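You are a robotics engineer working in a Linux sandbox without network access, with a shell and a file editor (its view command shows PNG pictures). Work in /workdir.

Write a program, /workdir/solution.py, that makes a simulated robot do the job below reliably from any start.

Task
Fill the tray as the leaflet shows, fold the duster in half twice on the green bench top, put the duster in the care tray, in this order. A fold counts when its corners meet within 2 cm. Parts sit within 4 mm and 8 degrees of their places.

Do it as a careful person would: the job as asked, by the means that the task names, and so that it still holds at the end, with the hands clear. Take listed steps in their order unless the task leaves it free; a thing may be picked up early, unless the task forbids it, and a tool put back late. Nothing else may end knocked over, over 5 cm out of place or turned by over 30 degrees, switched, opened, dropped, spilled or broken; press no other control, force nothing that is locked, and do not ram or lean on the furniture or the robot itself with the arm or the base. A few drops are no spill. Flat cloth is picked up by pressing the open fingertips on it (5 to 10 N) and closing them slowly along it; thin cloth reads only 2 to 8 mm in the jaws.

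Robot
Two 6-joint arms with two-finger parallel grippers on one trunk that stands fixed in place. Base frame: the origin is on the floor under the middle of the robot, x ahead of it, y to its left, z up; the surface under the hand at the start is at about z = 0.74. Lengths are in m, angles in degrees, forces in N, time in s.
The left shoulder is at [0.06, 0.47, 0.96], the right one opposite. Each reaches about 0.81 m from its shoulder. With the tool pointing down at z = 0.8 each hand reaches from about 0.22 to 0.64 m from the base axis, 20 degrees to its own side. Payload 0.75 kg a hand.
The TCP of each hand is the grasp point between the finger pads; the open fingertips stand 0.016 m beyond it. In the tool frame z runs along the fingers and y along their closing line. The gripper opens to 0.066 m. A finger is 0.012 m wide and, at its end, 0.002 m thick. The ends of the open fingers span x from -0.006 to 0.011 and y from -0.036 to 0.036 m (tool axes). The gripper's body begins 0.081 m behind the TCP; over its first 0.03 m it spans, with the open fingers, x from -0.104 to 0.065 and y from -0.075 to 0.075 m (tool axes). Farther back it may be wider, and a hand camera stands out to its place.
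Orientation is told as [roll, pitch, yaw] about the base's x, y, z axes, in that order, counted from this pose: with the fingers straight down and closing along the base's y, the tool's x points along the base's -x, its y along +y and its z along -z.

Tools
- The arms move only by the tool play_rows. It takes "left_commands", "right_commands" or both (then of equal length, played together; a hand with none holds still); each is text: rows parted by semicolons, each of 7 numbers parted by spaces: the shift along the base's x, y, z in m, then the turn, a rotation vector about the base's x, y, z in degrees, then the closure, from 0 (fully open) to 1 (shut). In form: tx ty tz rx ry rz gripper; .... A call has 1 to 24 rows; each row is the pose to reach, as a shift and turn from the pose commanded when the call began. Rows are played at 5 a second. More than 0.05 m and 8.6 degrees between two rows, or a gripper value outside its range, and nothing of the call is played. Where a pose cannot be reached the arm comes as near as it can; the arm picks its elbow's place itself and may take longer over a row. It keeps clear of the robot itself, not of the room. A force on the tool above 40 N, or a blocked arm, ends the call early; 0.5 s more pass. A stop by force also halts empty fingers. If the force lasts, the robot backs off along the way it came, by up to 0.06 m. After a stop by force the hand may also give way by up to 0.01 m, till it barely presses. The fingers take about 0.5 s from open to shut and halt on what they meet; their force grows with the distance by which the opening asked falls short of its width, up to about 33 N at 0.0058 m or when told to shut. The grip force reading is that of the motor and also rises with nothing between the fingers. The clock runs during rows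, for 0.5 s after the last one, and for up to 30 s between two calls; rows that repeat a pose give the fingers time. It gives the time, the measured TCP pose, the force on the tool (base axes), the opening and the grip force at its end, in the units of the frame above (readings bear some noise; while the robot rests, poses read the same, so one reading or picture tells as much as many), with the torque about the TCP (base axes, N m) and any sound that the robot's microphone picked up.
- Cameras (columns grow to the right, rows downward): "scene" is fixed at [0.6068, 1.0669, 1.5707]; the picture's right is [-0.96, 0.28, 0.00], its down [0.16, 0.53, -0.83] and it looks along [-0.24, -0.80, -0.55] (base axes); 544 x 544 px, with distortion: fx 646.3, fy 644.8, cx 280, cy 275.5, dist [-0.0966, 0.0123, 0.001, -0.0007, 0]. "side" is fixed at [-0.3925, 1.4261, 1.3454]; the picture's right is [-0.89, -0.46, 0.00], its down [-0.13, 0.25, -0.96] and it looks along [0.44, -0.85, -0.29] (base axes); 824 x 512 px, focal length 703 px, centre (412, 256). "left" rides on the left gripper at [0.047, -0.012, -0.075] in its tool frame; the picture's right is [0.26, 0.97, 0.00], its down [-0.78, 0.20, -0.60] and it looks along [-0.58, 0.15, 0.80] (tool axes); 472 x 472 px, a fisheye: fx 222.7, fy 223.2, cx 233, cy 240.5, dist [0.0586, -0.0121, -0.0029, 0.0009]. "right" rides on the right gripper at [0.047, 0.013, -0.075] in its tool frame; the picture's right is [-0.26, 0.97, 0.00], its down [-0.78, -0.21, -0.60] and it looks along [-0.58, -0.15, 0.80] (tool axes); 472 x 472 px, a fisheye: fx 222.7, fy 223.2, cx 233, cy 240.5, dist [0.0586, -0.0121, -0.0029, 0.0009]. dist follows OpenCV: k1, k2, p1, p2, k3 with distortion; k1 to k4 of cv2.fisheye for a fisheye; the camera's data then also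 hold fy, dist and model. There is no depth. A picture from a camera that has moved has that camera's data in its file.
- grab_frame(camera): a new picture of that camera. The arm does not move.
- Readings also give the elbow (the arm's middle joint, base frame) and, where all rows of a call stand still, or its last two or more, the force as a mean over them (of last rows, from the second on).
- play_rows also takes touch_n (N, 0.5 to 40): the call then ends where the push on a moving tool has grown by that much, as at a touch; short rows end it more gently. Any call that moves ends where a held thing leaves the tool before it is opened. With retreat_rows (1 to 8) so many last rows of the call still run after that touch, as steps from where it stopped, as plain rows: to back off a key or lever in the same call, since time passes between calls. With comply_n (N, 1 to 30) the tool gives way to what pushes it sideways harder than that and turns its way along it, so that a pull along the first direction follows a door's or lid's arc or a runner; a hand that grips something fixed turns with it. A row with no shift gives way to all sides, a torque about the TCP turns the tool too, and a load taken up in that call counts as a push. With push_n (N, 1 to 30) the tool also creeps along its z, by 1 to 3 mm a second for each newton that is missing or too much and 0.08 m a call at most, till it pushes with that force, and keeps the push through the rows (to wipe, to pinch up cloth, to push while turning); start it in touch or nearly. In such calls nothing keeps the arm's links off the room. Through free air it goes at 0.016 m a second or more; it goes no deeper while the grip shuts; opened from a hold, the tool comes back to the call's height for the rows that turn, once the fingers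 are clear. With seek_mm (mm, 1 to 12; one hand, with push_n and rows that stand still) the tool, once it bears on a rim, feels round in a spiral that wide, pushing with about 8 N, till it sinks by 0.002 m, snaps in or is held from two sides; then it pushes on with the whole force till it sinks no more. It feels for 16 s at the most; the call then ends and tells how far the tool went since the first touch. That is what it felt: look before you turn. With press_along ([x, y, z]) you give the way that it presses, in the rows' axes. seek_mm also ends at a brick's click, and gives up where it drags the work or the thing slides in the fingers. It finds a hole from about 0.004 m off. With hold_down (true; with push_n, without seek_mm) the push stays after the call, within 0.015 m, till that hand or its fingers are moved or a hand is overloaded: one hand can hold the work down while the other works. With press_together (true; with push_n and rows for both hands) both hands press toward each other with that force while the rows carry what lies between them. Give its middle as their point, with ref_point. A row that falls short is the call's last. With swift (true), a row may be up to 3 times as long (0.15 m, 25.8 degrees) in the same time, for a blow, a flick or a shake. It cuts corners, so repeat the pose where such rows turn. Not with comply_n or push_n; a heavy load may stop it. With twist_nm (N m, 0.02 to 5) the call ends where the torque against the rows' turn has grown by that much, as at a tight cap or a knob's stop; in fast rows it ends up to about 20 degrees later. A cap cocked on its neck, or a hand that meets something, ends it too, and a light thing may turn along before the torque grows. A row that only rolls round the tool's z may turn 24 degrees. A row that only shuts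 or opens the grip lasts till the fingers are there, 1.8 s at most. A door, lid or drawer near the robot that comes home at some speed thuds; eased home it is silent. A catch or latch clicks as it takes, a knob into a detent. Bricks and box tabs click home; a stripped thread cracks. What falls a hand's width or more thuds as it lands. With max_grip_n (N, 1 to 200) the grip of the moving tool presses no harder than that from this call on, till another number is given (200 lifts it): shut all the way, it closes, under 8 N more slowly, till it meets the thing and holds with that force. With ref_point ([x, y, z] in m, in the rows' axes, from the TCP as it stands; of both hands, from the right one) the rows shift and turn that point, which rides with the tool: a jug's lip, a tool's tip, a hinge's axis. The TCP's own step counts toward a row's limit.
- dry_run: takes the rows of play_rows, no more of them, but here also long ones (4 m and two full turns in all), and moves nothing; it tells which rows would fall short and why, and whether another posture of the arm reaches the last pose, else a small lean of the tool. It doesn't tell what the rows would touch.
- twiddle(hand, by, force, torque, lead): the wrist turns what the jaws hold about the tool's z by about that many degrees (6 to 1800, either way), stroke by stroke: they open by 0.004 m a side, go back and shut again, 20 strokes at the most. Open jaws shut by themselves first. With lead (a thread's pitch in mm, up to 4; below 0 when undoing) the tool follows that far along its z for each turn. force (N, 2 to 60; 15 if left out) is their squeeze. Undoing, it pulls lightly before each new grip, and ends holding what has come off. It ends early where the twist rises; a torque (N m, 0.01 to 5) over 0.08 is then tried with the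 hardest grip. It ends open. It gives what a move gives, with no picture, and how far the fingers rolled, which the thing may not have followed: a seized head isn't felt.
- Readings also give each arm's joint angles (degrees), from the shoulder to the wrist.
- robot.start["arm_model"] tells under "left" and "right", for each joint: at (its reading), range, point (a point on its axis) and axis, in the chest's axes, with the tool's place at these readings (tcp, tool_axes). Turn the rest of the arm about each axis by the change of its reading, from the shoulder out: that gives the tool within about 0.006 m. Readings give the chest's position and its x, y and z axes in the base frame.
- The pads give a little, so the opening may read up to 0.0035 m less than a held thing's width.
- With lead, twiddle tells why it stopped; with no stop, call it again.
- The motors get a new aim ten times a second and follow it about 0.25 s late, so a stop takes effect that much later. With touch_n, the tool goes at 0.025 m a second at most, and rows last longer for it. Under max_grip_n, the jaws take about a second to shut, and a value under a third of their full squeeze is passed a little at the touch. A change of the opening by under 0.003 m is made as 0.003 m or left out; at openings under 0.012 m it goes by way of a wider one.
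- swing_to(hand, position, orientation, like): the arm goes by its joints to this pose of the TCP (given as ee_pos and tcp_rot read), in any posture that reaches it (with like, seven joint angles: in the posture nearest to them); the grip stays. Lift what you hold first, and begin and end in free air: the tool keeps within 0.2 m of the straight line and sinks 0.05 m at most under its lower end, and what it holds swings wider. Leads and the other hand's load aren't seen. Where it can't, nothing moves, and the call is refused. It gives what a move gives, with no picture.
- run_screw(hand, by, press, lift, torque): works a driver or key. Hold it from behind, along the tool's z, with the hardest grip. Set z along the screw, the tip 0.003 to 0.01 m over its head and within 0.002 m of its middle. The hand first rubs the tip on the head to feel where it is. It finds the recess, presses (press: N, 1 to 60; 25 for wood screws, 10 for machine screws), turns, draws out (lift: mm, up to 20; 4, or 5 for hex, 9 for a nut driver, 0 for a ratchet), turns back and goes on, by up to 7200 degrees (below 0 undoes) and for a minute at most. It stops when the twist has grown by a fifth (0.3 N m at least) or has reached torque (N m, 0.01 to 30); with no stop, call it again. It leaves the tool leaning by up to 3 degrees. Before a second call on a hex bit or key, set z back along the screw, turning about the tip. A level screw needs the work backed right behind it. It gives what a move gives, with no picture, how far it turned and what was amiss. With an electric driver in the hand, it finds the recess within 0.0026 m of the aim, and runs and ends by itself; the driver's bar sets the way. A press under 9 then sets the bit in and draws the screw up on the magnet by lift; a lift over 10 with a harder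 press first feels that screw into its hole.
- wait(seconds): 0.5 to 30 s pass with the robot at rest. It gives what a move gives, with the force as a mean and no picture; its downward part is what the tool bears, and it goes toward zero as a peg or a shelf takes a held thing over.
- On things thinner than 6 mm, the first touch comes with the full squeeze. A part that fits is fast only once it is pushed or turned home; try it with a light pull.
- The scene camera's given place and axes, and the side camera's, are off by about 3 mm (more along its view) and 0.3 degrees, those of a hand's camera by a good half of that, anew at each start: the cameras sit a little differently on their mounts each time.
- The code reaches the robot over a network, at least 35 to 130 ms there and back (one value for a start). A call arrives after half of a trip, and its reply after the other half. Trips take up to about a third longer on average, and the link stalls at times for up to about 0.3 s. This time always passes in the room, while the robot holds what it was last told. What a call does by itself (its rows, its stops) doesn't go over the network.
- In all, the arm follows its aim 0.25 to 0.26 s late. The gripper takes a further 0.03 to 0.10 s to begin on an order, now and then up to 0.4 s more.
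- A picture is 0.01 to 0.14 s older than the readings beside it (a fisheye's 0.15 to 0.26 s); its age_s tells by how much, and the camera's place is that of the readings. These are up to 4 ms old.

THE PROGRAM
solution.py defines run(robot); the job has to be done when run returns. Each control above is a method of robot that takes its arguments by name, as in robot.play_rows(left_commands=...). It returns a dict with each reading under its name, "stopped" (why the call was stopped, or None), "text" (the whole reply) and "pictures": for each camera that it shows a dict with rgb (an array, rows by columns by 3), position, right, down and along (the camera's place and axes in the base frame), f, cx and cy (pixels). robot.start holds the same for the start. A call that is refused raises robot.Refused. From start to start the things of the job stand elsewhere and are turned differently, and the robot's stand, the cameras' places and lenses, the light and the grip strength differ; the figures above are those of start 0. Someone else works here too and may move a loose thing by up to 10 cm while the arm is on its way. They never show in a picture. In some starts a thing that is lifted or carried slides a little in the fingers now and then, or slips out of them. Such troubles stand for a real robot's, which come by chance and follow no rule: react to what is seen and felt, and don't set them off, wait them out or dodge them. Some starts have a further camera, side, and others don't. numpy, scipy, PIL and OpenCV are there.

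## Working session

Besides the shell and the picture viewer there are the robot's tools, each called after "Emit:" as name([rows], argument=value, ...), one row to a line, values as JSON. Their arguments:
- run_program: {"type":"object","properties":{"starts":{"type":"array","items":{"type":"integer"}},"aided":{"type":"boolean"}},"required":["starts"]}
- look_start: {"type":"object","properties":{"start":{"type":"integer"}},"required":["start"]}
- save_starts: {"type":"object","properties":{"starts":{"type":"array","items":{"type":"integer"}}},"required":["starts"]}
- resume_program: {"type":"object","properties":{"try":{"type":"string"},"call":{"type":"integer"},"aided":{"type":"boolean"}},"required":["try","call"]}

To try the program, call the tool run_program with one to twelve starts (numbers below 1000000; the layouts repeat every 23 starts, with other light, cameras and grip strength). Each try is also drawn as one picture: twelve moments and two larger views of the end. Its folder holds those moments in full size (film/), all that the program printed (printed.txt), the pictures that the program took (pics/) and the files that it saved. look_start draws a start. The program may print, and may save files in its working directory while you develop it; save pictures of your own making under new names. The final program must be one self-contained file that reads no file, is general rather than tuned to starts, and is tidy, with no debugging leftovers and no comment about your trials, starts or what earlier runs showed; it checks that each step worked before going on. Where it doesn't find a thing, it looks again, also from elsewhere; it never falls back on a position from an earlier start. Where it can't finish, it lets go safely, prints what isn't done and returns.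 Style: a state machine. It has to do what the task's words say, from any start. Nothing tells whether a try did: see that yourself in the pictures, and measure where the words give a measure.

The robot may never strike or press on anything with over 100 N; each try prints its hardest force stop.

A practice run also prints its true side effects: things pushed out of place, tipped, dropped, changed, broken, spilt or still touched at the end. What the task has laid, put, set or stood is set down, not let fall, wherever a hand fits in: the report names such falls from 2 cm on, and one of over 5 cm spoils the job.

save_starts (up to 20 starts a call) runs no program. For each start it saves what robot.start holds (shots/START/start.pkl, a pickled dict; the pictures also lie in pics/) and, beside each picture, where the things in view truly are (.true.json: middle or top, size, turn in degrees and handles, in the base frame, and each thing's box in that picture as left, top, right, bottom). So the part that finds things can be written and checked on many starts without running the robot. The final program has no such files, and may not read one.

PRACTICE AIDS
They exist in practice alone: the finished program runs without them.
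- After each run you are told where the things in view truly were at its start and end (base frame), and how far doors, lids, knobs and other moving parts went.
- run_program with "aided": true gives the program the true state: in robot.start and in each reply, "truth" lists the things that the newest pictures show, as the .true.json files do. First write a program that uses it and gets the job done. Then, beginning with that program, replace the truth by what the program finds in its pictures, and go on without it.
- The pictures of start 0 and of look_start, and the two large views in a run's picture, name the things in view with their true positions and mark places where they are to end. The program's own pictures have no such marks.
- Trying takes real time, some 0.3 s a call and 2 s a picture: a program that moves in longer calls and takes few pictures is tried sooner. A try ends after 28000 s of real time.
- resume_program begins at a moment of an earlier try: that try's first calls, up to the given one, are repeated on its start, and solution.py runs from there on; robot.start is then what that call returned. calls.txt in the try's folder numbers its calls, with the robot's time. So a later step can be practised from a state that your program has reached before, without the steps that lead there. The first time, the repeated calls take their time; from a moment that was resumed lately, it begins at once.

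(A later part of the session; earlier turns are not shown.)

```bash
cd /workdir; cat src/s3_site.py src/s4_parts.py src/s9_main.py
```

```text
# ---------------------------------------------------------------- the bench

class Load:
    """A part in a hand: its frame is in the tool's, with y along the closing line."""

    def __init__(self, arm, part, frame):
        self.arm, self.part, self.frame = arm, part, frame

    @property
    def pose(self):
        return self.arm.pose @ self.frame

    @property
    def gripped(self):
        return self.arm.width > self.part.radius

    def hand_for(self, frame):
        return frame @ inverse(self.frame)


class Site:
    """What the hand cameras have shown of the bench."""

    CELLS = np.stack(np.meshgrid(np.arange(0.2, 0.8, 0.01), np.arange(-0.8, 0.66, 0.01)), axis=-1).reshape(-1, 2)
    CLOTH_HEIGHT = 0.065

    def __init__(self, body):
        self.body, self.atlas = body, Atlas(body.arms)
        self.bare = np.zeros(len(self.CELLS), bool)
        self.yellow = np.zeros(len(self.CELLS), bool)
        self.parts = []           # the marks of the parts that are still on the bench
        self.tray = None
        self.tray_touched = False
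        self.tray_seen = None     # the tray's frame in the last picture
        self.filled = 0           # how many of the leaflet's steps are done
        self.load = None

    def look(self, arm, hunt=False):
        """Takes a picture and notes what it shows; gives it and the marks of the parts in it."""
        picture = self.body.picture(arm)
        if self.load and self.load.arm is arm:
            self.see_load(picture)
        tray = self.see_tray(picture, hunt)
        fits = self.see_parts(picture)
        known = self.parts + ([self.tray] if self.tray and not self.tray_touched else [])
        everything = fits + ([tray] if tray else [])
        marks = dict(zip(everything, self.atlas.add(picture, everything, known)))
        self.tray_seen = tray and tray.frame
        if tray:
            self.tray, self.tray_touched = marks[tray], False
        seen = [marks[fit] for fit in fits]
        self.parts = seen + [m for m in self.parts if m not in seen and not self.is_gone(m, picture, seen)]
        self.see_ground(picture)
        return picture, seen

    def see_load(self, picture):
        load = self.load
        guess = picture.hand @ load.frame
        fit = picture.fit(load.part, guess, [0.002, 0.0005, 0.002, 0.6, 2, 0.01], (5, 3, 2))
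        if not fit.good(0.7):
            slid = [nudged(guess, np.r_[-drop * UP, 0, 0, 0]) @ pose(UP * load.part.grip, turn([0, lean, 0])) @ pose(-UP * load.part.grip)
                    for drop in (0, 0.006, 0.012) for lean in (-16, -8, 0, 8, 16)]
            others = [picture.fit(load.part, frame, [0.004, 0.0005, 0.004, 0.6, 6, 0.01], (10, 7, 5, 3, 2)) for frame in slid]
            fit = max([fit] + others, key=lambda f: f.share)
        if fit.good():
            load.frame = inverse(picture.hand) @ fit.frame
        picture.hide(apply(picture.hand @ load.frame, load.part.hull()))

    def see_tray(self, picture, hunt):
        fit = None
        if self.tray and dist(self.tray.pos[:2], picture.pos[:2]) < 0.3:
            shown = picture.open.copy()
            for step in range(self.filled):
                picture.hide(apply(self.tray.frame @ TRAY.seat(step), TRAY.POCKETS[step][0].hull()))
            fit = picture.fit_tray(self.tray.frame)
            picture.open = shown
        return fit or (picture.find_tray() if hunt else None)

    def see_parts(self, picture):
        def where(points):
            near = np.linalg.norm(points - picture.pos[:2], axis=1) < min(0.3, 1.5 * (picture.pos[2] - BENCH_Z))
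            return near & (points[:, 0] > 0.2) & (points[:, 0] < 0.7) & (self.from_tray(points) > 0.005)

        wanted = [pocket[0] for pocket in TRAY.POCKETS[self.filled + bool(self.load):]]
        slack = [0.004, 0.004, 0.004, 3, 3, 0.01]
        found = [fit for part in PARTS if part in wanted for fit in picture.search(part, [pose(at((0, 0)))], where, slack)
                 if fit.good(0.65 if part is CORK else 0.6)]
        again = [picture.fit_part(m.shape, m.frame, slack) for m in self.parts if where(m.pos[None, :2])[0]]
        found = [fit for fit in found + [f for f in again if f.good(0.65) and f.rate > 0.35] if tilt(fit.frame) < 12]
        fits = []
        for fit in sorted(found, key=lambda f: -f.rate * f.share):
            apart = all(dist(fit.pos, f.pos) > 0.8 * (fit.shape.radius + f.shape.radius) for f in fits)
            if apart and sum(f.shape is fit.shape for f in fits) < wanted.count(fit.shape):
                fits.append(fit)
        return fits

    def is_gone(self, mark, picture, seen):
        if any(dist(mark.pos, m.pos) < mark.shape.radius + m.shape.radius + 0.005 for m in seen):
            return True
        axis = apply(mark.frame, UP * np.linspace(0.2, 0.9, 4)[:, None] * mark.shape.height)
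        green = sample(picture.like(COLOUR["bench"]), picture.pixels(axis)) > 0.6
        return dist(mark.pos[:2], picture.pos[:2]) < 0.2 and picture.sees(axis).all() and green.all()

    def see_ground(self, picture):
        for mark in self.parts:
            picture.hide(apply(mark.frame, mark.shape.hull()))
        points = np.c_[self.CELLS, np.full(len(self.CELLS), BENCH_Z)]
        slant = np.linalg.norm(self.CELLS - picture.pos[:2], axis=1) / (picture.pos[2] - BENCH_Z)
        shown, pixels = picture.sees(points), picture.pixels(points)
        bare, yellow = (sample(picture.like(COLOUR[name]), pixels) > 0.4 for name in ("bench", "cloth"))
        steep = shown & (slant < 0.7)
        self.bare[steep], self.yellow[steep] = bare[steep], yellow[steep]
        self.bare |= shown & bare & (slant < 1.5)
        self.yellow &= ~self.bare & (self.from_tray(self.CELLS) > 0.01)

    def from_tray(self, points):
        """How far these points (x, y) lie outside the tray."""
        if not self.tray:
            return np.ones(len(points))
        local = (points - self.tray.pos[:2]) @ self.tray.frame[:2, :2]
        return (np.abs(local) - TRAY.HALF).max(axis=1)

    def obstacles(self, but=None):
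        """Rows of x, y, radius and height."""
        parts = [[*m.pos[:2], m.shape.radius, m.shape.height] for m in self.parts if m is not but]
        cloth = [[*cell, -0.01, self.CLOTH_HEIGHT] for cell in self.CELLS[self.yellow]]
        tray = [[*cell, 0.005, TRAY.HEIGHT] for cell in self.CELLS[np.abs(self.from_tray(self.CELLS) + 0.005) < 0.006]]
        return np.array(parts + cloth + tray + [[9, 9, 0, 0]])


# ---------------------------------------------------------------- the states

class State(Enum):
    SURVEY = auto()
    CHOOSE = auto()
    SEARCH = auto()
    PICK = auto()
    RELAY = auto()
    INSERT = auto()
    CHECK = auto()
    SPREAD = auto()
    DRAG = auto()
    HANG = auto()
    SMOOTH = auto()
    SLIDE = auto()
    FOLD = auto()
    PEEL = auto()
    REVIEW = auto()
    TIDY = auto()
    STOW = auto()
    CONFIRM = auto()
    DONE = auto()


class Filling:
    """Puts the parts into their pockets. Only the right hand reaches the tray, so the left one hands parts on by the bench."""

    # Where each hand looks from: x, y, height, yaw and lean.
    VIEWS = {"left": [(0.33, 0.42, 0.21, -15, 0), (0.52, 0.44, 0.21, 25, 10), (0.50, 0.24, 0.23, -45, 10),
                      (0.32, 0.25, 0.18, 15, -5), (0.33, 0.08, 0.21, -60, 0), (0.44, 0.03, 0.23, -20, 20)],
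             "right": [(0.42, 0.0, 0.23, 25, 15), (0.33, -0.14, 0.19, 55, 0), (0.45, -0.27, 0.25, 0, 0), (0.38, -0.5, 0.25, -25, 0)]}

    def __init__(self, body, site):
        self.body, self.site = body, site
        self.arm = self.mark = self.grasp = None
        self.direct = False       # whether the planned grasp suits the pocket
        self.searches = self.tries = 0

    @property
    def part(self):
        return TRAY.POCKETS[self.site.filled][0]

    def tour(self, arm, shift=(0, 0), turned=0):
        self.body.park(self.body.other(arm))
        for x, y, height, yaw, lean in self.VIEWS[arm.side]:
            self.body.move({arm: [raised(arm.pose, 0.145), (tool(at(np.add((x, y), shift), height), yaw + turned, lean), FULL_OPEN)]}, rest=1)
            yield

    def survey(self):
        """Finds the things, and with them how the hands truly stand."""
        body, site = self.body, self.site
        for arm in body.arms:
            for _ in self.tour(arm):
                if not arm.camera_shift.any():
                    shift = body.picture(arm).camera_shift()
                    arm.camera_shift = arm.camera_shift if shift is None else shift
                site.look(arm, hunt=arm is body.right and not site.tray and arm.pos[1] < -0.2)
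        if not site.tray:
            raise Setback("the tray was not found")
        for x, height, yaw in ((0.08, 0.15, 30), (-0.03, 0.2, -20)):
            body.travel(body.right, tool(apply(site.tray.frame, [x, 0, height]), yaw, 5))
            site.look(body.right, hunt=True)
        return State.CHOOSE

    def opening(self, part):
        return min(FULL_OPEN, 2 * part.radius + 0.026)

    def grasps(self, arm, pos, leans, but=None):
        """The grasps of the part at pos that are in reach, best first: the room round the fingers, and the pose."""
        obstacles = self.site.obstacles(but)
        obstacles = obstacles[np.linalg.norm(obstacles[:, :2] - pos[:2], axis=1) < 0.2]
        bulk, rated = Fingers(self.opening(self.part)).bulk(), []
        for rank, lean in enumerate(leans):
            for side in range(-75, 76, 15):
                yaw = arm.azimuth(pos) + side
                hand = tool(pos + UP * self.part.grip + 0.003 * along(yaw), yaw, lean)
                if arm.reaches(hand) and arm.reaches(shifted(hand, UP * 0.1)):
                    points = apply(hand, bulk)[:, None]
                    aside = np.linalg.norm(points[..., :2] - obstacles[:, :2], axis=2) - obstacles[:, 2]
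                    room = np.maximum(aside, points[..., 2] - BENCH_Z - obstacles[:, 3]).min(initial=0.025)
                    rated.append((room - 0.00006 * abs(side) - 0.003 * rank, room, hand))
        return [r[1:] for r in sorted(rated, key=lambda r: -r[0])]

    def pocket_lean(self):
        """The least lean with which the right hand reaches the pocket."""
        seat = self.site.tray.frame @ TRAY.seat(self.site.filled)
        hand = lambda lean: seat @ tool(UP * (self.part.grip + 0.05), 0, lean)
        return next((lean for lean in range(0, 35, 5) if self.body.right.reaches(hand(lean))), 35)

    def choose(self):
        """Picks the next part of the leaflet, a hand and a grasp."""
        body, site = self.body, self.site
        if site.filled == len(TRAY.POCKETS):
            return State.SPREAD
        marks = [m for m in site.parts if m.shape is self.part]
        if not marks:
            return State.SEARCH
        self.mark = mark = max(marks, key=lambda m: (min(m.quality, 0.5), -m.pos[1]))
        leans = (15, 25, 35, 45, 0, 55)
        options = [(min(room, 0.012) + bonus, arm, hand, bonus > 0)
                   for arm, choice, bonus in ((body.right, [self.pocket_lean()], 0.005), (body.left, leans, 0), (body.right, leans, -0.002))
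                   for room, hand in self.grasps(arm, mark.pos, choice, mark)]
        for _, self.arm, self.grasp, self.direct in sorted(options, key=lambda o: -o[0])[:25]:
            body.park(body.other(self.arm))
            if body.can_reach(self.arm, self.grasp):
                return State.PICK
        raise Setback(f"the {self.part.name} is out of reach")

    def search(self):
        """Looks the bench over again, each time from other places."""
        self.searches += 1
        sign = (-1) ** self.searches
        for arm in self.body.arms:
            for _ in self.tour(arm, (0.02 * sign, 0.04 * sign), 20 * sign):
                if any(m.shape is self.part for m in self.site.look(arm)[1]):
                    return State.CHOOSE
        raise Setback(f"the {self.part.name} was not found")

    def still_there(self, planned):
        """Looks whether the chosen part stands where the grasp was planned."""
        seen = [m for m in self.site.look(self.arm)[1] if m.shape is self.part and dist(m.pos, planned) < 0.012]
        if seen:
            self.mark = seen[0]
        return bool(seen)

    def pick(self):
        body, site, arm, part = self.body, self.site, self.arm, self.part
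        planned, back = self.mark.pos, along(heading(self.grasp[:3, 1]) + 90)
        body.travel(arm, shifted(self.grasp, UP * (part.height - part.grip + 0.08) + 0.01 * back))
        seen = self.still_there(planned)
        if seen or self.mark in site.parts:
            above = shifted(self.grasp, self.mark.pos - planned + UP * (part.height - part.grip + TIP + 0.012))
            body.go({arm: [(above, self.opening(part))]}, step=0.02, rest=1)
            seen = self.still_there(planned)
        if not seen:
            site.parts = [m for m in site.parts if m is not self.mark]
            body.go({arm: [raised(arm.pose, 0.17)]}, rest=1)
            site.look(arm)
            return State.CHOOSE
        grasp = shifted(self.grasp, self.mark.pos - planned)
        body.come_down(arm, shifted(grasp, UP * (part.height - part.grip + TIP + 0.005)), within=0.002, tries=3)
        if not body.move({arm: [shifted(grasp, UP * 0.008)]}, step=0.005, touch_n=6):
            body.move({arm: [shifted(grasp, UP * 0.001)]}, step=0.004, touch_n=6)
        if dist(arm.pos, grasp[:3, 3]) > 0.007:
            raise Setback(f"the fingers met something at the {part.name}")
        body.grip({arm: 0}, rest=3)
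        site.parts.remove(self.mark)
        frame = inverse(arm.pose) @ pose(self.mark.pos, turn(UP * (heading(grasp[:3, 1]) - 90)))
        frame[1, 3] = 0
        site.load = Load(arm, part, frame)
        if abs(arm.width - 2 * part.radius + 0.001) > 0.005:
            raise Setback(f"the fingers missed the {part.name}")
        self.carry([shifted(site.load.pose, UP * 0.035)], step=0.015)
        site.look(arm)
        return State.INSERT if self.direct else State.RELAY

    def carry(self, frames, **options):
        """Takes the held part through these poses."""
        load = self.site.load
        self.body.go({load.arm: [load.hand_for(frame) for frame in frames]}, rest=1, **options)
        if not load.gripped:
            raise Setback(f"the {load.part.name} slipped out of the fingers")

    def carry_over(self, frames):
        """Carries the part to these poses in turn, just clear of all that stands in the way."""
        load, obstacles = self.site.load, self.site.obstacles()
        frames = [pose(load.pose[:3, 3], turn(UP * heading(load.pose[:3, 0])))] + frames
        aside = np.min([from_line(obstacles[:, :2], a[:2, 3], b[:2, 3]) for a, b in zip(frames, frames[1:])], axis=0) - obstacles[:, 2]
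        reach = load.part.radius + 0.025 + 0.6 * np.maximum(obstacles[:, 3] - 0.03, 0)
        level = obstacles[aside < reach, 3].max(initial=0.005) + 0.03
        self.carry([raised(frame, level) for frame in frames], step=0.03)

    def free_spot(self):
        """A pose for the held part on the bare bench, where both its hand and the right one reach it."""
        site, load, right = self.site, self.site.load, self.body.right
        x, y = site.CELLS.T
        spots = site.CELLS[site.bare & (x > 0.275) & (x < 0.5) & (y > -0.35) & (y < 0.2)]
        taken = np.vstack([site.obstacles()[:, :3], np.c_[site.CELLS, 0 * x][~site.bare & (x < 0.6) & (np.abs(y + 0.07) < 0.36)]])
        room = (np.linalg.norm(spots[:, None] - taken[:, :2], axis=2) - taken[:, 2]).min(axis=1) - load.part.radius
        score = np.minimum(room, 0.06) - 0.05 * np.linalg.norm(spots - load.pose[:2, 3], axis=1)
        lean = self.pocket_lean()
        for i in np.argsort(-score):
            spot = at(spots[i])
            frame = pose(spot, turn(UP * load.arm.azimuth(spot)))
            onward = tool(spot + UP * (load.part.grip + 0.1), right.azimuth(spot), lean)
            if room[i] > 0.01 and right.stretch(onward) < right.LONGEST - 0.012 and load.arm.reaches(load.hand_for(raised(frame, 0.11))):
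                return frame
        raise Setback("there is no free spot on the bench")

    def relay(self):
        """Stands the held part where the right hand can take it on."""
        site, load = self.site, self.site.load
        for _ in range(3):
            spot = self.free_spot()
            self.carry_over([spot])
            site.look(load.arm)
            if from_line(site.obstacles()[:, :2], spot[:2, 3], spot[:2, 3]).min() > load.part.radius + 0.02:
                break
        self.set_down(spot)
        site.look(load.arm)
        return State.CHOOSE

    def set_down(self, spot):
        body, site, load = self.body, self.site, self.site.load
        self.carry([shifted(spot, UP * 0.03), shifted(spot, UP * 0.012)], step=0.015)
        for _ in range(3):
            body.move({load.arm: [load.hand_for(shifted(spot, -UP * 0.008))]}, step=0.004, touch_n=4)
            if load.pose[2, 3] < BENCH_Z + 0.004:
                break
        self.let_go(self.opening(load.part))

    def let_go(self, width):
        body, load = self.body, self.site.load
        body.grip({load.arm: width}, rest=2)
        self.site.load = None
        rise = load.part.height - load.part.grip + TIP + 0.03
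        body.shift({load.arm: [UP * h for h in np.linspace(0, rise, 7)[1:]]})
        body.go({load.arm: [(raised(load.arm.pose, 0.145), FULL_OPEN)]}, rest=1)

    def seat(self):
        """Looks for the tray, from higher up if need be, and gives the pose of the part in its pocket."""
        site = self.site
        site.look(self.body.right)
        if site.tray_seen is not None:
            return site.tray_seen @ TRAY.seat(site.filled)
        for back in (0.08, 0.16):
            self.carry([raised(site.load.pose, 0.12), pose(apply(site.tray.frame, [0.11 - back, 0, 0.18]))])
            site.look(self.body.right, hunt=True)
            if site.tray_seen is not None:
                return None
        raise Setback("the tray is not in sight")

    def insert(self):
        body, site, load = self.body, self.site, self.site.load
        arm = load.arm
        hover = shifted(site.tray.frame @ TRAY.seat(site.filled), UP * 0.05)
        if dist(load.pose[:2, 3], hover[:2, 3]) > 0.02:
            self.carry_over([shifted(hover, -0.09 * site.tray.frame[:3, 0])])
        self.carry([hover], step=0.02)
        for attempt in range(4):
            seat = self.seat()
            if seat is None or dist(seat[:2, 3], load.pose[:2, 3]) > 0.02:
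                return State.INSERT
            if attempt and dist(apply(inverse(seat), load.pose[:3, 3])[:2], 0) < 0.0007 + 0.0002 * attempt:
                break
            body.come_down(arm, load.hand_for(seat @ pose(UP * (TRAY.DEPTH + 0.004))))
        site.tray_touched = True
        rest = lambda: apply(inverse(seat), load.pose[:3, 3])[2]
        body.shift({arm: [-seat[:3, 2] * depth for depth in np.arange(0.004, rest() + 0.009, 0.004)]}, touch_n=5)
        self.tries += 1
        if rest() > 0.0075 and load.gripped and self.tries % 3 == 0:
            body.grip({arm: 0}, rest=3, push_n=8, seek_mm=3)
        if rest() > 0.0075 or not load.gripped:
            body.shift({arm: [UP * 0.015, UP * 0.03, UP * 0.04]})
            raise Setback(f"the {load.part.name} did not go into its pocket")
        self.tries = 0
        self.let_go(min(FULL_OPEN, 2 * load.part.radius + 0.0105))
        return State.CHECK

    def is_seated(self, picture, step):
        seat = self.site.tray_seen @ TRAY.seat(step)
        fit = picture.fit(Sunk(TRAY.POCKETS[step][0]), seat, [0.002, 0.002, 0.004, 3, 3, 0.01], (5, 3, 2), picture.clear)
        miss = inverse(seat) @ fit.frame
        return fit.good(0.5, 15) and dist(miss[:3, 3], 0) < 0.004 and tilt(miss) < 6

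    def check(self):
        """Looks whether the part stands in its pocket."""
        site, arm = self.site, self.body.right
        place = TRAY.POCKETS[site.filled][1]
        site.filled += 1
        for back, aside, yaw in ((0.035, 0, 0), (0.06, -0.03, 25), (0.02, 0.03, -25)):
            self.body.travel(arm, site.tray.frame @ tool([place[0] - back, place[1] + aside, 0.135], yaw, 10), level=0.13)
            picture, _ = site.look(arm, hunt=True)
            if site.tray_seen is not None and self.is_seated(picture, site.filled - 1):
                return State.CHOOSE
        site.filled -= 1
        raise Setback(f"the {self.part.name} does not stand in its pocket")

    def recover(self):
        """After a setback: goes on with a part that is still held, or clears the hands and looks again."""
        body, site, load = self.body, self.site, self.site.load
        if load and load.gripped and abs(load.arm.width - 2 * load.part.radius) < 0.006:
            body.move({load.arm: [load.hand_for(raised(load.pose, 0.055))]}, step=0.02)
            return State.INSERT if self.direct else State.RELAY
        site.load = None
        for arm in body.arms:
            if load and load.gripped:
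                body.grip({arm: FULL_OPEN}, rest=2)
            body.move({arm: [raised(arm.pose, 0.17), (raised(arm.pose, 0.17), FULL_OPEN)]}, step=0.025, rest=1)
        site.look(self.arm or body.left)
        return State.CHOOSE if site.tray else State.SURVEY


# ---------------------------------------------------------------- the state machine

class Job:
    SETBACKS = 5

    def __init__(self, robot):
        self.body = Body(robot)
        self.site = Site(self.body)
        self.filling = filling = Filling(self.body, self.site)
        self.folding = folding = Folding(self.body, self.site)
        self.handlers = {State.SURVEY: filling.survey, State.CHOOSE: filling.choose, State.SEARCH: filling.search,
                         State.PICK: filling.pick, State.RELAY: filling.relay, State.INSERT: filling.insert,
                         State.CHECK: filling.check, State.SPREAD: folding.spread, State.DRAG: folding.drag,
                         State.HANG: folding.hang, State.SMOOTH: folding.smooth, State.SLIDE: folding.slide, State.PEEL: folding.peel,
                         State.FOLD: folding.fold, State.REVIEW: folding.review, State.TIDY: folding.tidy, State.STOW: folding.stow,
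                         State.CONFIRM: folding.confirm}

    def run(self):
        state, setbacks, steps = State.SURVEY, 0, 0
        while state is not State.DONE and setbacks < self.SETBACKS and steps < 60:
            steps += 1
            try:
                state = self.handlers[state]()
            except Setback as setback:
                setbacks += 1
                print(f"{state.name.lower()}: {str(setback)[:90]}")
                state = self.handlers[state].__self__.recover()


def run(robot):
    Job(robot).run()
```

```bash
cd /workdir/dev; cat e34.py cy.py cx.py rz.py use.sh build.sh ed.py; cat sm.py
```

```text
from cy import *
def run(robot):
    job=prepare(robot); spies(job); job.handlers[State.SURVEY](); clear(job); f=job.folding; b=job.body; f.find_front(); save(job); log('front',f.edges); END[0]=900
    rnd=np.random.default_rng(int(abs(robot.start['left_ee_pos'][0])*1e5))
    f0=Folding.fold
    def fold(s):
        if s.folds:
            Folding.FOLDS[1]=((0.014,0.016),(22,36),[10,18][rnd.integers(2)]); log('   variant',Folding.FOLDS[1])
        return f0(s)
    fold.__name__='fold'; Folding.fold=fold
    def pic(s,r,*a,**k):
        if f.folds: b.call('grab_frame',camera='left'); log('   pic')
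    spy(Handling,'stretch',pic); spy(Handling,'pinch',pic)
    spy(Outline,'stack',lambda s,r,fa:'corner %s step %s breadth %.0f'%((r[0][:2]*1e3).round(),(r[1][:2]*1e3).round(),r[2]*1e3))
    state=State.SPREAD
    while ev.REC.clock<END[0]:
        state=go(job,state,60,[State.STOW])
        if state is State.STOW: log('ACCEPT'); state=State.PEEL
"""the real program with a log of the cloth steps"""
from cx import *
import pickle,os
def gaps(c): 
    if c is None: return '-'
    return ' '.join('%d%d:%.0f'%(i,j,dist(c[i],c[j])*1e3) for i in range(4) for j in range(i) if dist(c[i],c[j])<0.1)
def spies(job):
    f=job.folding; L,R=job.body.arms
    def say(s,o,*a):
        dus('look')
        return 'area %.2f stray %.0f fit %.0f sides %s diag %s front %.0f quad %s GAPS %s'%(o.area/SIDE**2,o.stray*1000,1000*o.misfit(SIDE/max(s.folds,1),SIDE/(2 if s.folds else 1)),(o.sides*1e3).round(),(o.diagonals*1e3).round(),s.front*1e3,(o.corners[:,:2]*1000).round().ravel(),gaps(corners()))
    spy(Folding,'look',say)
    def pin(s,r,hands,*a,**k):
        dus('pinched',job,'scene')
        return ' '.join('%s %.1f %s'%(x.side,x.width*1000,(fingertips(x)*1e3).round()) for x in hands)+' GAPS '+gaps(corners())
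    spy(Handling,'pinch',pin)
    def st(s,r,most):
        dus('hanging',job,'scene'); return 'span %.0f of %.0f pull %.1f widths %.1f %.1f GAPS %s'%(r*1e3,most*1e3,(R.force-L.force)[1],L.width*1e3,R.width*1e3,gaps(corners()))
    spy(Handling,'stretch',st)
    spy(Folding,'choose_pair',lambda s,r,t:r and 'most %.0f %s'%(s.plan[1]*1e3,'back' if s.plan[2] else 'forth'))
    spy(Handling,'stroke',lambda s,r,arms,opening,*a:opening==0 and ' '.join('%.1f'%(x.width*1e3) for x in arms))
    spy(Handling,'draw_apart',lambda s,r,h,l:'%.0f'%(l*1e3))
    def conf(s,r): dus('end',job,'scene'); return 'GAPS '+gaps(corners())
    spy(Folding,'confirm',conf)
    p0=Handling.press
    def press(s,hands,*a):
        log('   press',*['%s%.0f/%.0f'%((apply(h,FINGERTIPS[:3,3])[:2]*1e3).round(),heading(h[:3,1])-90,180-tilt(h)) for h in hands.values()]); return p0(s,hands,*a)
    Handling.press=press
    r0=Handling.release
    def release(s,arms,*a):
        if len(arms)==2: dus('placed',job,'scene'); log('   tips',*[(fingertips(x)*1e3).round() for x in arms],'GAPS',gaps(corners()))
        return r0(s,arms,*a)
    Handling.release=release
END=[9999]
def go(job,state,n=40,until=()):
    for _ in range(n):
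        try: state=job.handlers[state]()
        except Setback as e: state=job.handlers0[state].__self__.recover()
        if state is State.DONE or state in until or (ev.REC.clock>END[0] and state in(State.SPREAD,State.PEEL)): break
    log('END',state); return state
def save(job):
    pickle.dump({a.side:(a.errors,a.camera_shift) for a in job.body.arms},open('cal.pkl','wb')); pickle.dump(job.site.tray.frame,open('tray.pkl','wb')); pickle.dump(job.folding.edges,open('edge.pkl','wb'))
def run(robot):
    job=prepare(robot); spies(job); state=go(job,State.SURVEY,50,[State.SPREAD]); save(job); log('FILLED',job.site.filled)
    if state is State.SPREAD:
        state=go(job,state,30,[State.STOW,State.PEEL])
        if state in (State.STOW,State.PEEL): go(job,State.PEEL,30,[State.PEEL])
"""cloth experiments: survey, parts cleared away with the truth"""
import ev, traceback
from ev import *
from data import NAME
def corners():
    d=ev.REC.thing('duster'); return np.array(d[0]['own_corners']) if d else None
def dus(tag,job=None,cam=None):
    if cam: job.body.call('grab_frame',camera=cam)
    d=ev.REC.thing('duster')
    log('  TRUE',tag,d and (' '.join('(%d %d %d)'%tuple(x) for x in corners()*1000),d[0]['lies_open'],d[0]['top_z']))
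def clear(job):
    b=job.body
    for rnd in range(3):
        job.body.call('grab_frame',camera='scene')
        T=[t for t in (ev.REC.start['truth'] if rnd==0 else [])+ev.REC.truth if t['name'] in NAME and abs(t['centre'][1])<0.45+0.2*(rnd==0) and t['centre'][2]>0.73]; P=[]
        for t in T[::-1]:
            if all(dist(t['centre'],u['centre'])>0.01 for u in P): P.append(t)
        for k,t in enumerate(sorted(P,key=lambda t:-t['foot_top_z'][1])):
            p=at(t['centre'],NAME[t['name']].grip-0.005 if t['foot_top_z'][1]-t['foot_top_z'][0]>0.9*NAME[t['name']].height else 0.017); arm=b.left if p[1]>-0.03 else b.right; b.park(b.other(arm)); s=np.sign(arm.shoulder[1])
            h=job.folding.leaning(arm,p,arm.azimuth(p)+45*rnd*(-1)**rnd*0.7)
            b.move({arm:[raised(arm.pose,0.14),(raised(h,0.13),FULL_OPEN),h]},step=0.049,rest=1); b.grip({arm:0})
            b.move({arm:[raised(h,0.15),tool([0.3+0.05*k,0.75*s,0.88]),tool([0.3+0.05*k,0.75*s,0.8])]},step=0.049); b.grip({arm:FULL_OPEN},rest=0)
    job.site.parts=[]
def begin(robot):
    job=prepare(robot); job.handlers[State.SURVEY](); clear(job); log('place',job.folding.place*1000)
    def say(s,o,*a):
        c,st=o.quad(); dus('look')
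        return 'area %.2f stray %.0f quad %s'%(o.area/SIDE**2,st*1000,(c[:,:2]*1000).ravel())
    spy(Folding,'look',say)
    spy(Folding,'pinch',lambda s,r,arm,*a,**k:'%s %.1f'%(arm.side,arm.width*1000))
    spy(Folding,'spread',lambda s,r:' '.join('%s%s'%(a.side,h[:2,3]*1000) for a,h in s.grasps.items()))
    return job
def flatten(job,n=14):
    state=State.SPREAD
    for _ in range(n):
        try: state=job.handlers[state]()
        except Setback as e:
            job.folding.release(job.body.arms); state=State.SPREAD
        if state is State.FOLD: return True
def crumple(job):
    f=job.folding; b=job.body; r=f.random; o=f.outline
    for _ in range(200):
        p=at(o.middle[:2]+r.uniform(-0.12,0.12,2)); h=f.level(b.left,p,r.uniform(0,180))
        if o.covers(p) and h is not None: break
    f.grasps={b.left:h}
    try:
        f.take(); q=at((r.uniform(0.38,0.5),r.uniform(0.0,0.25)))
        b.move({b.left:[f.leaning(b.left,x,0) for x in (p+UP*0.3,q+UP*0.33,q+UP*0.12)]})
    except Setback: pass
    f.release([b.left]); o.middle=q
def run(robot):
    job=begin(robot); job.folding.random=np.random.default_rng(int(abs(robot.start['left_ee_pos'][0])*1e4))
    for k in range(2):
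        log('FLAT',flatten(job))
        if k==0: crumple(job)
"""resumed cloth experiments"""
from cy import *
from rs import resume
def variant(): return int(os.path.basename(os.getcwd())[:3])-int(open('/workdir/dev/first').read())
def start(robot,run):
    job=resume(robot,run); spies(job); job.site.tray=Mark(TRAY,pickle.load(open(f'/workdir/runs/{run}/tray.pkl','rb'))); job.site.look=lambda *a,**k:None
    f=job.folding; f.edges=pickle.load(open(f'/workdir/runs/{run}/edge.pkl','rb')); f.spot=at((0.42,0))
    for a in job.body.arms:
        if a.width<0.012: a.aim_width=0
    return job
def here(): return '%s_%s'%(open('/workdir/dev/base').read().strip(),os.path.basename(os.getcwd()).split('_')[1])
def pairs(job,tag,n=110):
    job.body.call('grab_frame',camera='scene'); c=corners()*1e3
    log('  P',tag,*['%d%d%s'%(i,j,(c[i]-c[j]).round().astype(int)) for i in range(4) for j in range(i) if dist(c[i],c[j])<n],'abs',*[q.round().astype(int) for q in c])
#!/bin/sh
printf "import sys\nsys.path.insert(0,'/workdir/dev')\nfrom $1 import run\n" > /workdir/solution.py
#!/bin/sh
cd /workdir/src; cat $(LC_ALL=C ls s*.py) > /workdir/dev/sol.py
"""rep(file, old, new): exact, unique replacement in src"""
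def rep(f,old,new):
    p=('/workdir/src/'+f+'.py') if not f.endswith('.py') else f; s=open(p).read()
    assert s.count(old)==1,(f,s.count(old),old[:60])
    open(p,'w').write(s.replace(old,new))
def between(f,a,b,new):
    p=('/workdir/src/'+f+'.py') if not f.endswith('.py') else f; s=open(p).read()
    assert s.count(a)==1,(f,s.count(a),a[:60]); i=s.index(a); j=s.index(b,i+1) if b else len(s)
    open(p,'w').write(s[:i]+new+s[j:])
"""sm.py run: one compact line a start"""
import sys,glob,re
for d in sorted(glob.glob('/workdir/runs/%s_*'%sys.argv[1]),key=lambda d:int(d.split('start')[1])):
    out=[]
    for l in open(d+'/log.txt'):
        w=l.split()
        if len(w)<3: continue
        if w[2]=='look': out.append('[%s %s s%s f%s%s]'%(w[0],w[4][1:] if w[4][0]=='0' else w[4],w[6],w[8],(' '+l.split('GAPS')[1].strip()) if prev in('REVIEW',) else ''))
        elif w[2]=='SETBACK': out.append('!'+' '.join(w[3:9]))
        elif w[2]=='FILLED': out=['filled '+w[3]]
        elif w[2]=='pinch' and prev in('FOLD','PEEL'): out.append('w'+'/'.join(w[i+1] for i in range(len(w)) if w[i] in('left','right')))
        elif w[2]=='choose_pair': out.append(w[5][0]+('' if w[4]=='320' else '='))
        elif w[2]=='confirm': out.append(' '.join(w[3:]))
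        elif w[2].isupper() and len(w)==3:
            prev=w[2]
            if w[2] not in('SPREAD','REVIEW','SURVEY','HANG'): out.append(w[2])
    print(d.split('_')[1],' '.join(out))
```

```bash
cd /workdir/dev; python sm.py 080; cat t43.py t48.py; grep -n "stack\|TIDY" ../runs/080_start6/log.txt | head; cat rs.py; cat ev.py
```

```text
start1 [61 .19 s33 f225] DRAG !the fingers missed the duster [86 .24 s25 f209] DRAG !the fingers missed the duster [107 .26 s18 f206] DRAG [136 .54 s21 f157] f= [163 1.02 s7 f11] SMOOTH [173 1.05 s3 f12] FOLD w2.6/2.1 [199 .52 s5 f12 21:9 30:8] SLIDE [215 .52 s9 f12 21:9 30:9] FOLD w3.1/2.6 !left hand out of reach, approached [250 .26 s6 f7 10:18 20:12 21:15 30:10 31:17 32:6] ACCEPT PEEL !the fingers missed the duster [263 .25 s8 f154] DRAG [286 .35 s33 f198] DRAG [309 .34 s12 f188] f [337 .52 s18 f140] b= [377 .94 s11 f18] SMOOTH [386 1.00 s10 f8] SMOOTH [397 1.00 s8 f6] SMOOTH [407 1.02 s8 f7] FOLD w1.8/2.1 [439 .53 s4 f9 10:2 32:4] SLIDE [455 .52 s5 f13 10:2 32:3] FOLD w2.9/2.6 [483 .28 s12 f22 10:18 20:20 21:11 30:17 31:1 32:12] TIDY [494 .28 s12 f22 10:15 20:19 21:9 30:17 31:2 32:7] TIDY [506 .28 s12 f23 10:18 20:22 21:12 30:18 31:4 32:8] TIDY [517 .28 s11 f24 10:20 20:22 21:11 30:18 31:5 32:7] TIDY [528 .28 s10 f24 10:21 20:23 21:11 30:20 31:4 32:7] TIDY [539 .28 s9 f23 10:20 20:22 21:9 30:19 31:3 32:7]
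start2 [66 .23 s20 f199] DRAG [88 .26 s17 f214] DRAG !the fingers missed the duster [102 .26 s14 f211] DRAG [123 .34 s24 f168] f [147 .46 s1000 f281] b [177 .89 s14 f53] f= [206 .94 s10 f28] SMOOTH [217 .93 s13 f30] b= [250 1.04 s6 f14] SMOOTH [261 1.04 s5 f11] SMOOTH [271 1.04 s4 f12] SMOOTH [282 1.04 s4 f11] f= [311 1.04 s3 f13] FOLD w2.4/1.9 [340 .52 s6 f13 21:9 30:5] SLIDE [354 .52 s5 f15 21:9 30:4] FOLD w3.2/3.0 [387 .27 s13 f20 10:3 20:23 21:24 30:4 31:4 32:26] TIDY [398 .27 s14 f23 10:2 20:23 21:22 30:4 31:5 32:26] TIDY [410 .27 s14 f25 10:3 20:25 21:22 30:2 31:5 32:27] TIDY [421 .27 s15 f23 10:3 20:27 21:25 30:2 31:5 32:29] TIDY [432 .27 s15 f22 10:5 20:30 21:25 30:1 31:6 32:30] ACCEPT PEEL w2.2 [458 .33 s19 f165] f [493 .38 s20 f188] f !stopped in row 12 (right hand):
start4 [69 .20 s20 f208] DRAG [96 .40 s32 f191] f [126 .53 s26 f159] b [157 .57 s19 f147] DRAG [173 .32 s34 f210] DRAG [194 .31 s26 f239] f [218 .53 s20 f123] b [246 .42 s27 f227] DRAG [263 .30 s45 f198] DRAG [285 .22 s38 f174] DRAG [302 .37 s18 f164] DRAG [321 .27 s24 f209] b [350 .43 s21 f200] DRAG [371 .40 s40 f183] f [395 .44 s27 f247] f [425 .34 s26 f181] f [454 .40 s21 f216] DRAG [475 .30 s19 f229] f
start5 [61 .22 s17 f207] DRAG [81 .30 s16 f178] f [111 .96 s12 f26] SMOOTH [121 .93 s14 f29] b= [155 1.03 s4 f11] FOLD w2.1/2.1 [181 .52 s3 f9 21:2 30:5] SLIDE [198 .52 s5 f16 21:1 30:5] FOLD w2.4/2.4 [231 .26 s17 f16 10:9 20:24 21:23 30:4 31:8 32:26] ACCEPT PEEL !the fingers missed the duster [246 .26 s18 f142] DRAG [266 .37 s19 f170] DRAG [283 .32 s18 f209] f [315 .54 s26 f217] b [344 .70 s16 f132] f= [376 .83 s15 f58] b= [407 1.01 s8 f9] SMOOTH [418 1.02 s7 f7] FOLD w2.1/2.1 [445 .51 s9 f11 21:4 30:14] SLIDE [461 .51 s8 f13 21:4 30:15] FOLD w3.2/2.4 !left hand out of reach, approached [496 .25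 s12 f11 10:13 20:12 21:7 30:6 31:10 32:12] TIDY [507 .25 s12 f12 10:11 20:9 21:7 30:6 31:9 32:11] TIDY [519 .25 s13 f13 10:12 20:9 21:8 30:5 31:10 32:11] TIDY [530 .25 s12 f12 10:11 20:8 21:7 30:5 31:9 32:10] TIDY [543 .25 s12 f13 10:12 20:9 21:7 30:6 31:9 32:11] TIDY [554 .25 s11 f12 10:12 20:11 21:8 30:6 31:9 32:12]
start6 [58 .23 s27 f197] DRAG [84 .32 s12 f197] f [111 .97 s7 f22] SMOOTH [122 1.02 s5 f6] SMOOTH [132 1.04 s4 f9] FOLD w2.0/2.2 [157 .52 s9 f13 21:9 30:2] SLIDE [173 .52 s7 f12 21:9 30:2] FOLD w3.2/2.5 [205 .28 s12 f22 10:21 20:21 21:3 30:22 31:5 32:3] TIDY [216 .28 s11 f22 10:20 20:19 21:4 30:20 31:4 32:3] TIDY [227 .28 s11 f23 10:21 20:19 21:4 30:21 31:4 32:3] TIDY [238 .28 s11 f23 10:21 20:21 21:4 30:22 31:4 32:2] TIDY [250 .28 s12 f25 10:25 20:24 21:3 30:23 31:3 32:1] TIDY [261 .28 s13 f24 10:25 20:25 21:3 30:24 31:4 32:2] PEEL w2.0 [287 .29 s27 f173] DRAG [304 .34 s22 f185] DRAG [326 .47 s27 f196] f [356 .49 s15 f148] f [383 .34 s42 f212] DRAG [407 .22 s13 f218] DRAG [429 .37 s16 f160] DRAG [449 .36 s20 f171] f= [480 .51 s16 f143] b
start7 [69 .24 s25 f186] DRAG [93 .25 s1000 f280] f [122 .52 s17 f139] DRAG [141 .35 s1000 f261] f [167 .56 s16 f136] b [199 .86 s20 f48] f= [226 .95 s12 f26] SMOOTH [237 .94 s16 f18] b= [266 .99 s19 f11] SMOOTH [277 1.01 s18 f7] f= [304 .96 s11 f25] SMOOTH !right hand out of reach, approached [321 .96 s15 f26] b= [351 1.00 s8 f26] SMOOTH [362 1.01 s11 f8] DRAG [386 .41 s23 f184] f [418 .64 s20 f136] b= [452 .65 s18 f182] f= !the fingers missed the duster [475 .65 s30 f180] f= [506 .71 s26 f93] b=
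start12 [61 .21 s21 f204] DRAG [85 .29 s27 f137] f [116 .41 s26 f201] b [145 .55 s11 f160] f [176 .52 s36 f102] b [204 .91 s10 f43] f= [228 1.02 s4 f12] FOLD w2.4/2.2 [253 .51 s6 f11 21:3 30:9] SLIDE [272 .51 s5 f12 21:4 30:9] FOLD w3.0/2.4 [305 .27 s4 f10 10:6 20:4 21:2 30:6 31:9 32:8] ACCEPT PEEL w1.9 [324 .33 s16 f187] f [347 .58 s28 f222] b [380 .76 s16 f70] DRAG [397 .32 s18 f133] f [425 .56 s19 f185] b !the fingers missed the duster [448 .56 s19 f189] b [477 .76 s18 f55] DRAG
start16 [66 .23 s1000 f278] DRAG [93 .33 s27 f207] f [120 .66 s24 f168] b= [154 .72 s22 f61] f= [185 .77 s17 f54] DRAG [207 .39 s21 f140] f [235 .47 s18 f211] b [266 .72 s22 f92] DRAG [284 .26 s1000 f262] DRAG [310 .35 s24 f181] DRAG [336 .39 s20 f220] f [363 .46 s15 f225] b [395 .42 s10 f207] DRAG !the fingers missed the duster [411 .44 s11 f185] DRAG !the fingers missed the duster [430 .44 s11 f162] b [460 .40 s12 f263] DRAG [477 .36 s36 f153] b
start18 [61 .23 s33 f206] DRAG [86 .30 s14 f194] f [119 .59 s39 f155] f !right hand out of reach, approached [155 .45 s16 f150] DRAG !the fingers missed the duster [175 .45 s20 f147] DRAG [198 .29 s16 f210] DRAG [218 .31 s20 f230] f [248 .49 s12 f178] b [282 .82 s23 f56] f= [307 .66 s22 f162] b= [345 .96 s14 f11] SMOOTH [356 .99 s14 f11] f= !right hand out of reach, approached [391 1.00 s3 f7] SMOOTH [401 1.03 s4 f9] FOLD w2.0/2.1 [426 .53 s2 f12 21:3 30:12] SLIDE [442 .53 s2 f11 21:3 30:12] FOLD w2.9/2.7 [469 .26 s7 f21 10:8 20:14 21:17 30:12 31:7 32:18] TIDY [481 .26 s8 f21 10:7 20:15 21:17 30:11 31:5 32:18] TIDY [492 .27 s8 f23 10:7 20:14 21:18 30:10 31:4 32:18] TIDY [503 .27 s7 f24 10:7 20:16 21:19 30:10 31:5 32:19] TIDY [514 .26 s7 f23 10:7 20:15 21:18 30:9 31:4 32:18] TIDY [526 .26 s7 f21 10:8 20:16 21:19 30:10 31:4 32:18]
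start20 [62 .21 s20 f201] DRAG [83 .32 s23 f128] DRAG [109 .36 s35 f205] DRAG [127 .22 s18 f191] DRAG [145 .35 s25 f199] DRAG [170 .45 s26 f149] f [199 .72 s17 f156] b= [232 1.01 s10 f12] SMOOTH [242 .99 s8 f13] b= [272 1.05 s8 f13] SMOOTH [282 1.04 s4 f12] FOLD w2.4/1.9 [310 .49 s7 f16 10:4 32:10] PEEL w1.9 [331 .44 s25 f155] f !left hand out of reach, approached [364 .61 s16 f157] DRAG [390 .43 s33 f197] f [424 .57 s14 f160] b [459 .96 s10 f21] f= [491 1.03 s5 f14] FOLD w9.2/2.4 [524 .51 s13 f33 21:23 30:30]
start21 [61 .27 s21 f204] DRAG [82 .41 s15 f190] DRAG [107 .28 s15 f238] b [141 .54 s1000 f250] f [176 .89 s19 f43] DRAG [202 .40 s41 f128] f [229 .42 s30 f187] DRAG [249 .32 s23 f169] DRAG [270 .27 s22 f202] f [300 .51 s19 f118] b= [327 .94 s19 f23] SMOOTH [338 .94 s17 f23] f= [370 1.02 s10 f8] SMOOTH [380 1.02 s12 f13] SMOOTH [390 1.03 s13 f15] SMOOTH [400 1.03 s13 f14] b= [424 .94 s14 f19] SMOOTH [435 .96 s14 f27] f= [464 .95 s8 f54] b= [498 1.01 s15 f12] SMOOTH [508 1.03 s14 f14] SMOOTH [518 1.02 s14 f11] SMOOTH [529 1.02 s14 f12] DRAG
start22 [65 .20 s28 f187] DRAG [92 .37 s29 f144] f !the fingers missed the duster [116 .35 s28 f156] f [149 .44 s12 f162] b= [176 .69 s21 f122] f= [206 .96 s11 f24] SMOOTH [217 .95 s13 f24] b= [241 .97 s9 f27] SMOOTH [250 1.04 s7 f14] FOLD w2.2/2.0 [274 .51 s7 f12 21:2 30:10] SLIDE [290 .50 s9 f18 21:2 30:10] FOLD w8.8/6.5 !stopped in row 5 (left hand): [327 .27 s26 f45 10:37 20:43 21:6 30:5 31:33 32:39] PEEL w1.8 [349 .26 s13 f210] DRAG [378 .23 s13 f172] DRAG [398 .42 s23 f136] b [429 .44 s17 f130] f [459 .89 s11 f66] b= [492 .98 s6 f11] SMOOTH [502 1.02 s4 f13] SMOOTH [511 1.02 s6 f10] FOLD w2.5/2.0 [535 .51 s6 f11 21:4 30:16] SLIDE [551 .50 s6 f12 21:3 30:17] FOLD w2.7/2.5 !stopped in row 5 (left hand): [586 .26 s7 f11 10:8 20:9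 21:7 30:5 31:12 32:14] ACCEPT
"""top views of flat states with true corners: t43.py run:call ..."""
from t42 import *
import os
from base import mont,wr
def top(pics,mid,half=0.2,S=500):
    g=np.stack(np.meshgrid(np.linspace(half,-half,S)+mid[1],np.linspace(half,-half,S)+mid[0]),-1)[...,::-1]; g=np.dstack([g,np.full((S,S),0.742)])
    sums=0; W=1e-9
    for p in pics:
        px=p.pixels(g); w=sample(p.open,px)*(0.3/np.linalg.norm(g-p.pos,axis=2))**16; sums=sums+w[...,None]*sample(p.rgb,px); W=W+w
    im=np.uint8(sums/W[...,None]); f=lambda q:(int((half-(q[1]-mid[1]))/2/half*S),int((half-(q[0]-mid[0]))/2/half*S)); return im,f
if __name__=='__main__':
  ims=[]
  for a in sys.argv[1:]:
    run,n=a.split(':'); r,s=run.split('s'); st,L=calls(f'{r}_start{s}'); arms={h:Arm(h,st) for h in('left','right')}
    for h,(e,c) in pickle.load(open(f'/workdir/runs/{r}_start{s}/cal.pkl','rb')).items(): arms[h].errors,arms[h].camera_shift=e,c
    pics=[]
    for i,(name,k,rep) in enumerate(L[:int(n)+1]):
        if 'left_ee_pos' in rep:
            for x in arms.values(): x.read(rep)
        if i+1>=int(n): pics.append(Picture(rep['pictures'][k['camera']],arms[k['camera']])); c=np.array([t for t in rep['truth'] if t['name']=='duster'][0]['own_corners'])
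    H=float(os.environ.get("H",0.2)); im,f=top(pics,c.mean(0) if H>0.15 else Outline(pics).middle,H); im=np.uint8(np.clip((im.astype(float)-100)*1.7,0,255))
    for j,q in enumerate(c): cv2.circle(im,f(q),3,(255,0,0),1); cv2.putText(im,str(j),f(q),0,0.5,(0,0,255),1)
    cv2.putText(im,a,(3,14),0,0.5,(255,0,255),2); ims.append(im)
  wr(mont([cv2.resize(i,(375,375),interpolation=cv2.INTER_AREA) for i in ims],4))
from t46 import *
for a in sys.argv[1:]:
    pics,c=getlook(a); o=Outline(pics); r=o.stack(0); G=np.linalg.norm(c[:,None]-c,axis=2).max()
    print(a,'G %.0f'%(G*1e3),(r[0][:2]*1e3).round(),'step',(r[1][:2]*1e3).round(),'breadth %.0f'%(r[2]*1e3),'true',*[((v-r[0])[:2]*1e3).round() for v in c])
84:205 374    stack corner [276.  50.] step [15. 22.] breadth 153
85:205 374 TIDY
90:216 394    stack corner [289.  76.] step [18. 16.] breadth 154
91:216 394 TIDY
96:227 414    stack corner [307.  97.] step [21. 12.] breadth 154
97:227 414 TIDY
102:238 433    stack corner [326. 110.] step [22.  8.] breadth 154
103:238 433 TIDY
108:250 456    stack corner [346. 121.] step [27.  4.] breadth 154
109:250 456 TIDY
"""resumed experiments: the calibration comes from the earlier try"""
from cx import *
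import pickle
def resume(robot,run):
    st=calls(run)[0]
    for k in ('arm_model','chest position','chest axes'): robot.start.setdefault(k,st[k])
    job=prepare(robot)
    for h,(e,c) in pickle.load(open(f'/workdir/runs/{run}/cal.pkl','rb')).items():
        a=getattr(job.body,h); a.errors,a.camera_shift=e,c
    return job
class X:
    def __init__(s,robot,run):
        s.job=resume(robot,run); s.b=s.job.body; s.f=s.job.folding; s.L,s.R=s.b.left,s.b.right
    def tr(s,t): dus(t,s.job,'scene'); return corners()
    def tip(s,arm): return apply(arm.pose,[0.0035,0,TIP])
    def pinch(s,arm,h,w,push=8):
        b=s.b; h=h@pose([-0.0035,0,0])
        b.go({arm:[raised(arm.pose,0.08),(shifted(h,UP*0.04),w)]},rest=1)
        b.come_down(arm,shifted(h,UP*0.014),within=0.0015,tries=3)
        b.shift({arm:[-UP*d for d in np.arange(0.005,0.04,0.005)]},touch_n=4); t0=s.tip(arm); s.even(arm,push)
        for _ in range(3):
            if not b.play({arm:[(arm.reading,x) for x in np.r_[np.arange(arm.width-0.005,0.002,-0.005),0,0]]},push_n=push,press_along=[0,0,-1]): break
        log('pinch',arm.side,'%.1f'%(arm.width*1e3),'aim',apply(h,[0.0035,0,TIP])*1e3,'touch',t0*1e3,'end',s.tip(arm)*1e3)
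    def even(s,arm,push):
        b=s.b; out=[]; roll=lambda: np.degrees(np.arcsin(arm.pose[2,1])); step=-roll()
        for _ in range(8):
            ax=unit(np.cross(arm.pose[:3,1],UP))
            b.shift({arm:[np.r_[0,0,0,ax*step]]*3},push_n=push,press_along=[0,0,-1],ref_point=list(arm.pose[:3,2]*TIP))
            u=-(arm.torque@ax)/(max(arm.force[2],3)*(arm.width/2+0.003)); out.append('%.2f:%.2f'%(roll(),u))
            if arm.force[2]<push-2.5: step=0; continue
            if abs(u)<0.4: break
            step=-np.sign(u)*max(0.3,np.sign(u)*roll())
        log('even',*out)
    def hand(s,arm,p,yaw,lean,toward):
        for l in range(int(lean),80,2):
            h=tool(p,yaw,l,toward)@pose([-0.0035,0,-TIP])
            if arm.reaches(h): break
        return h
    def peek(s,arm,p,d=0.25):
        s.b.go({arm:[raised(arm.pose,0.08),(s.f.view(arm,at(p),d,arm.azimuth(p)),FULL_OPEN)]},rest=2); s.b.picture(arm)
def gaps(c): return ' '.join('%d%d:%.0f'%(i,j,dist(c[i],c[j])*1e3) for i in range(4) for j in range(i) if dist(c[i],c[j])<0.1)
"""runs the real program, with a log (log.txt) of states and stops"""
import sol
from sol import *
from harness import *
np.set_printoptions(precision=1,suppress=True,linewidth=200)
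K=np.r_[[1e3]*3,1,1,1]
LOG=None
def log(*a): print('%d %.0f'%(REC.n,REC.clock),*a,file=LOG,flush=True)
def spy(cls,name,say):
    f=getattr(cls,name)
    def g(self,*a,**k):
        r=f(self,*a,**k); t=say(self,r,*a,**k)
        if t: log('  ',name,t)
        return r
    setattr(cls,name,g)
def prepare(robot):
    global LOG,REC
    LOG=open('log.txt','w'); REC=Rec(robot); job=Job(REC)
    def hook(n,k,r):
        if r.get('stopped'): log('     stop',r['stopped'][:110])
        if 'seek_mm' in k: log('     seek',[v for q,v in r.items() if 'went' in q])
    REC.hook=hook
    job.handlers0=dict(job.handlers)
    for s,h in list(job.handlers.items()):
        def g(s=s,h=h):
            log(s.name)
            try: return getattr(h.__self__,h.__name__)() if hasattr(h,'__self__') else h()
            except Setback as e: log('SETBACK',str(e)[:150]); raise
        g.__self__=h.__self__; job.handlers[s]=g
    spy(Body,'come_down',lambda s,r,arm,T,**k:str(offset(T,arm.pose)*K))
    spy(Site,'see_load',lambda s,r,p:str(offset(tool([0,0,0]),inverse(s.load.frame))*K))
    spy(Filling,'choose',lambda s,r:r is State.PICK and '%s %s %s yaw %.0f lean %.0f %s'%(s.part.name,s.arm.side,s.mark.pos[:2]*1000,heading(s.grasp[:3,1])-90,180-tilt(s.grasp),s.direct))
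    spy(Filling,'survey',lambda s,r:' '.join('%s%s%.2f'%(m.shape.name[:2],m.pos[:2]*1000,m.quality) for m in s.site.parts+[s.site.tray]))
    def rel(s,r,width):
        return None
    f0=Body.shift
    def shift(self,steps,**o):
        r=f0(self,steps,**o); st=job.site
        if 'touch_n' in o and st.load and st.tray_seen is not None: log('   in pocket',apply(inverse(st.tray_seen@TRAY.seat(st.filled)),st.load.pose[:3,3])*1000)
        return r
    Body.shift=shift
    spy(Filling,'is_seated',lambda s,r,*a:str(r))
    return job
def run(robot):
    job=prepare(robot); job.run(); log('END',job.site.filled,time.process_time())
```

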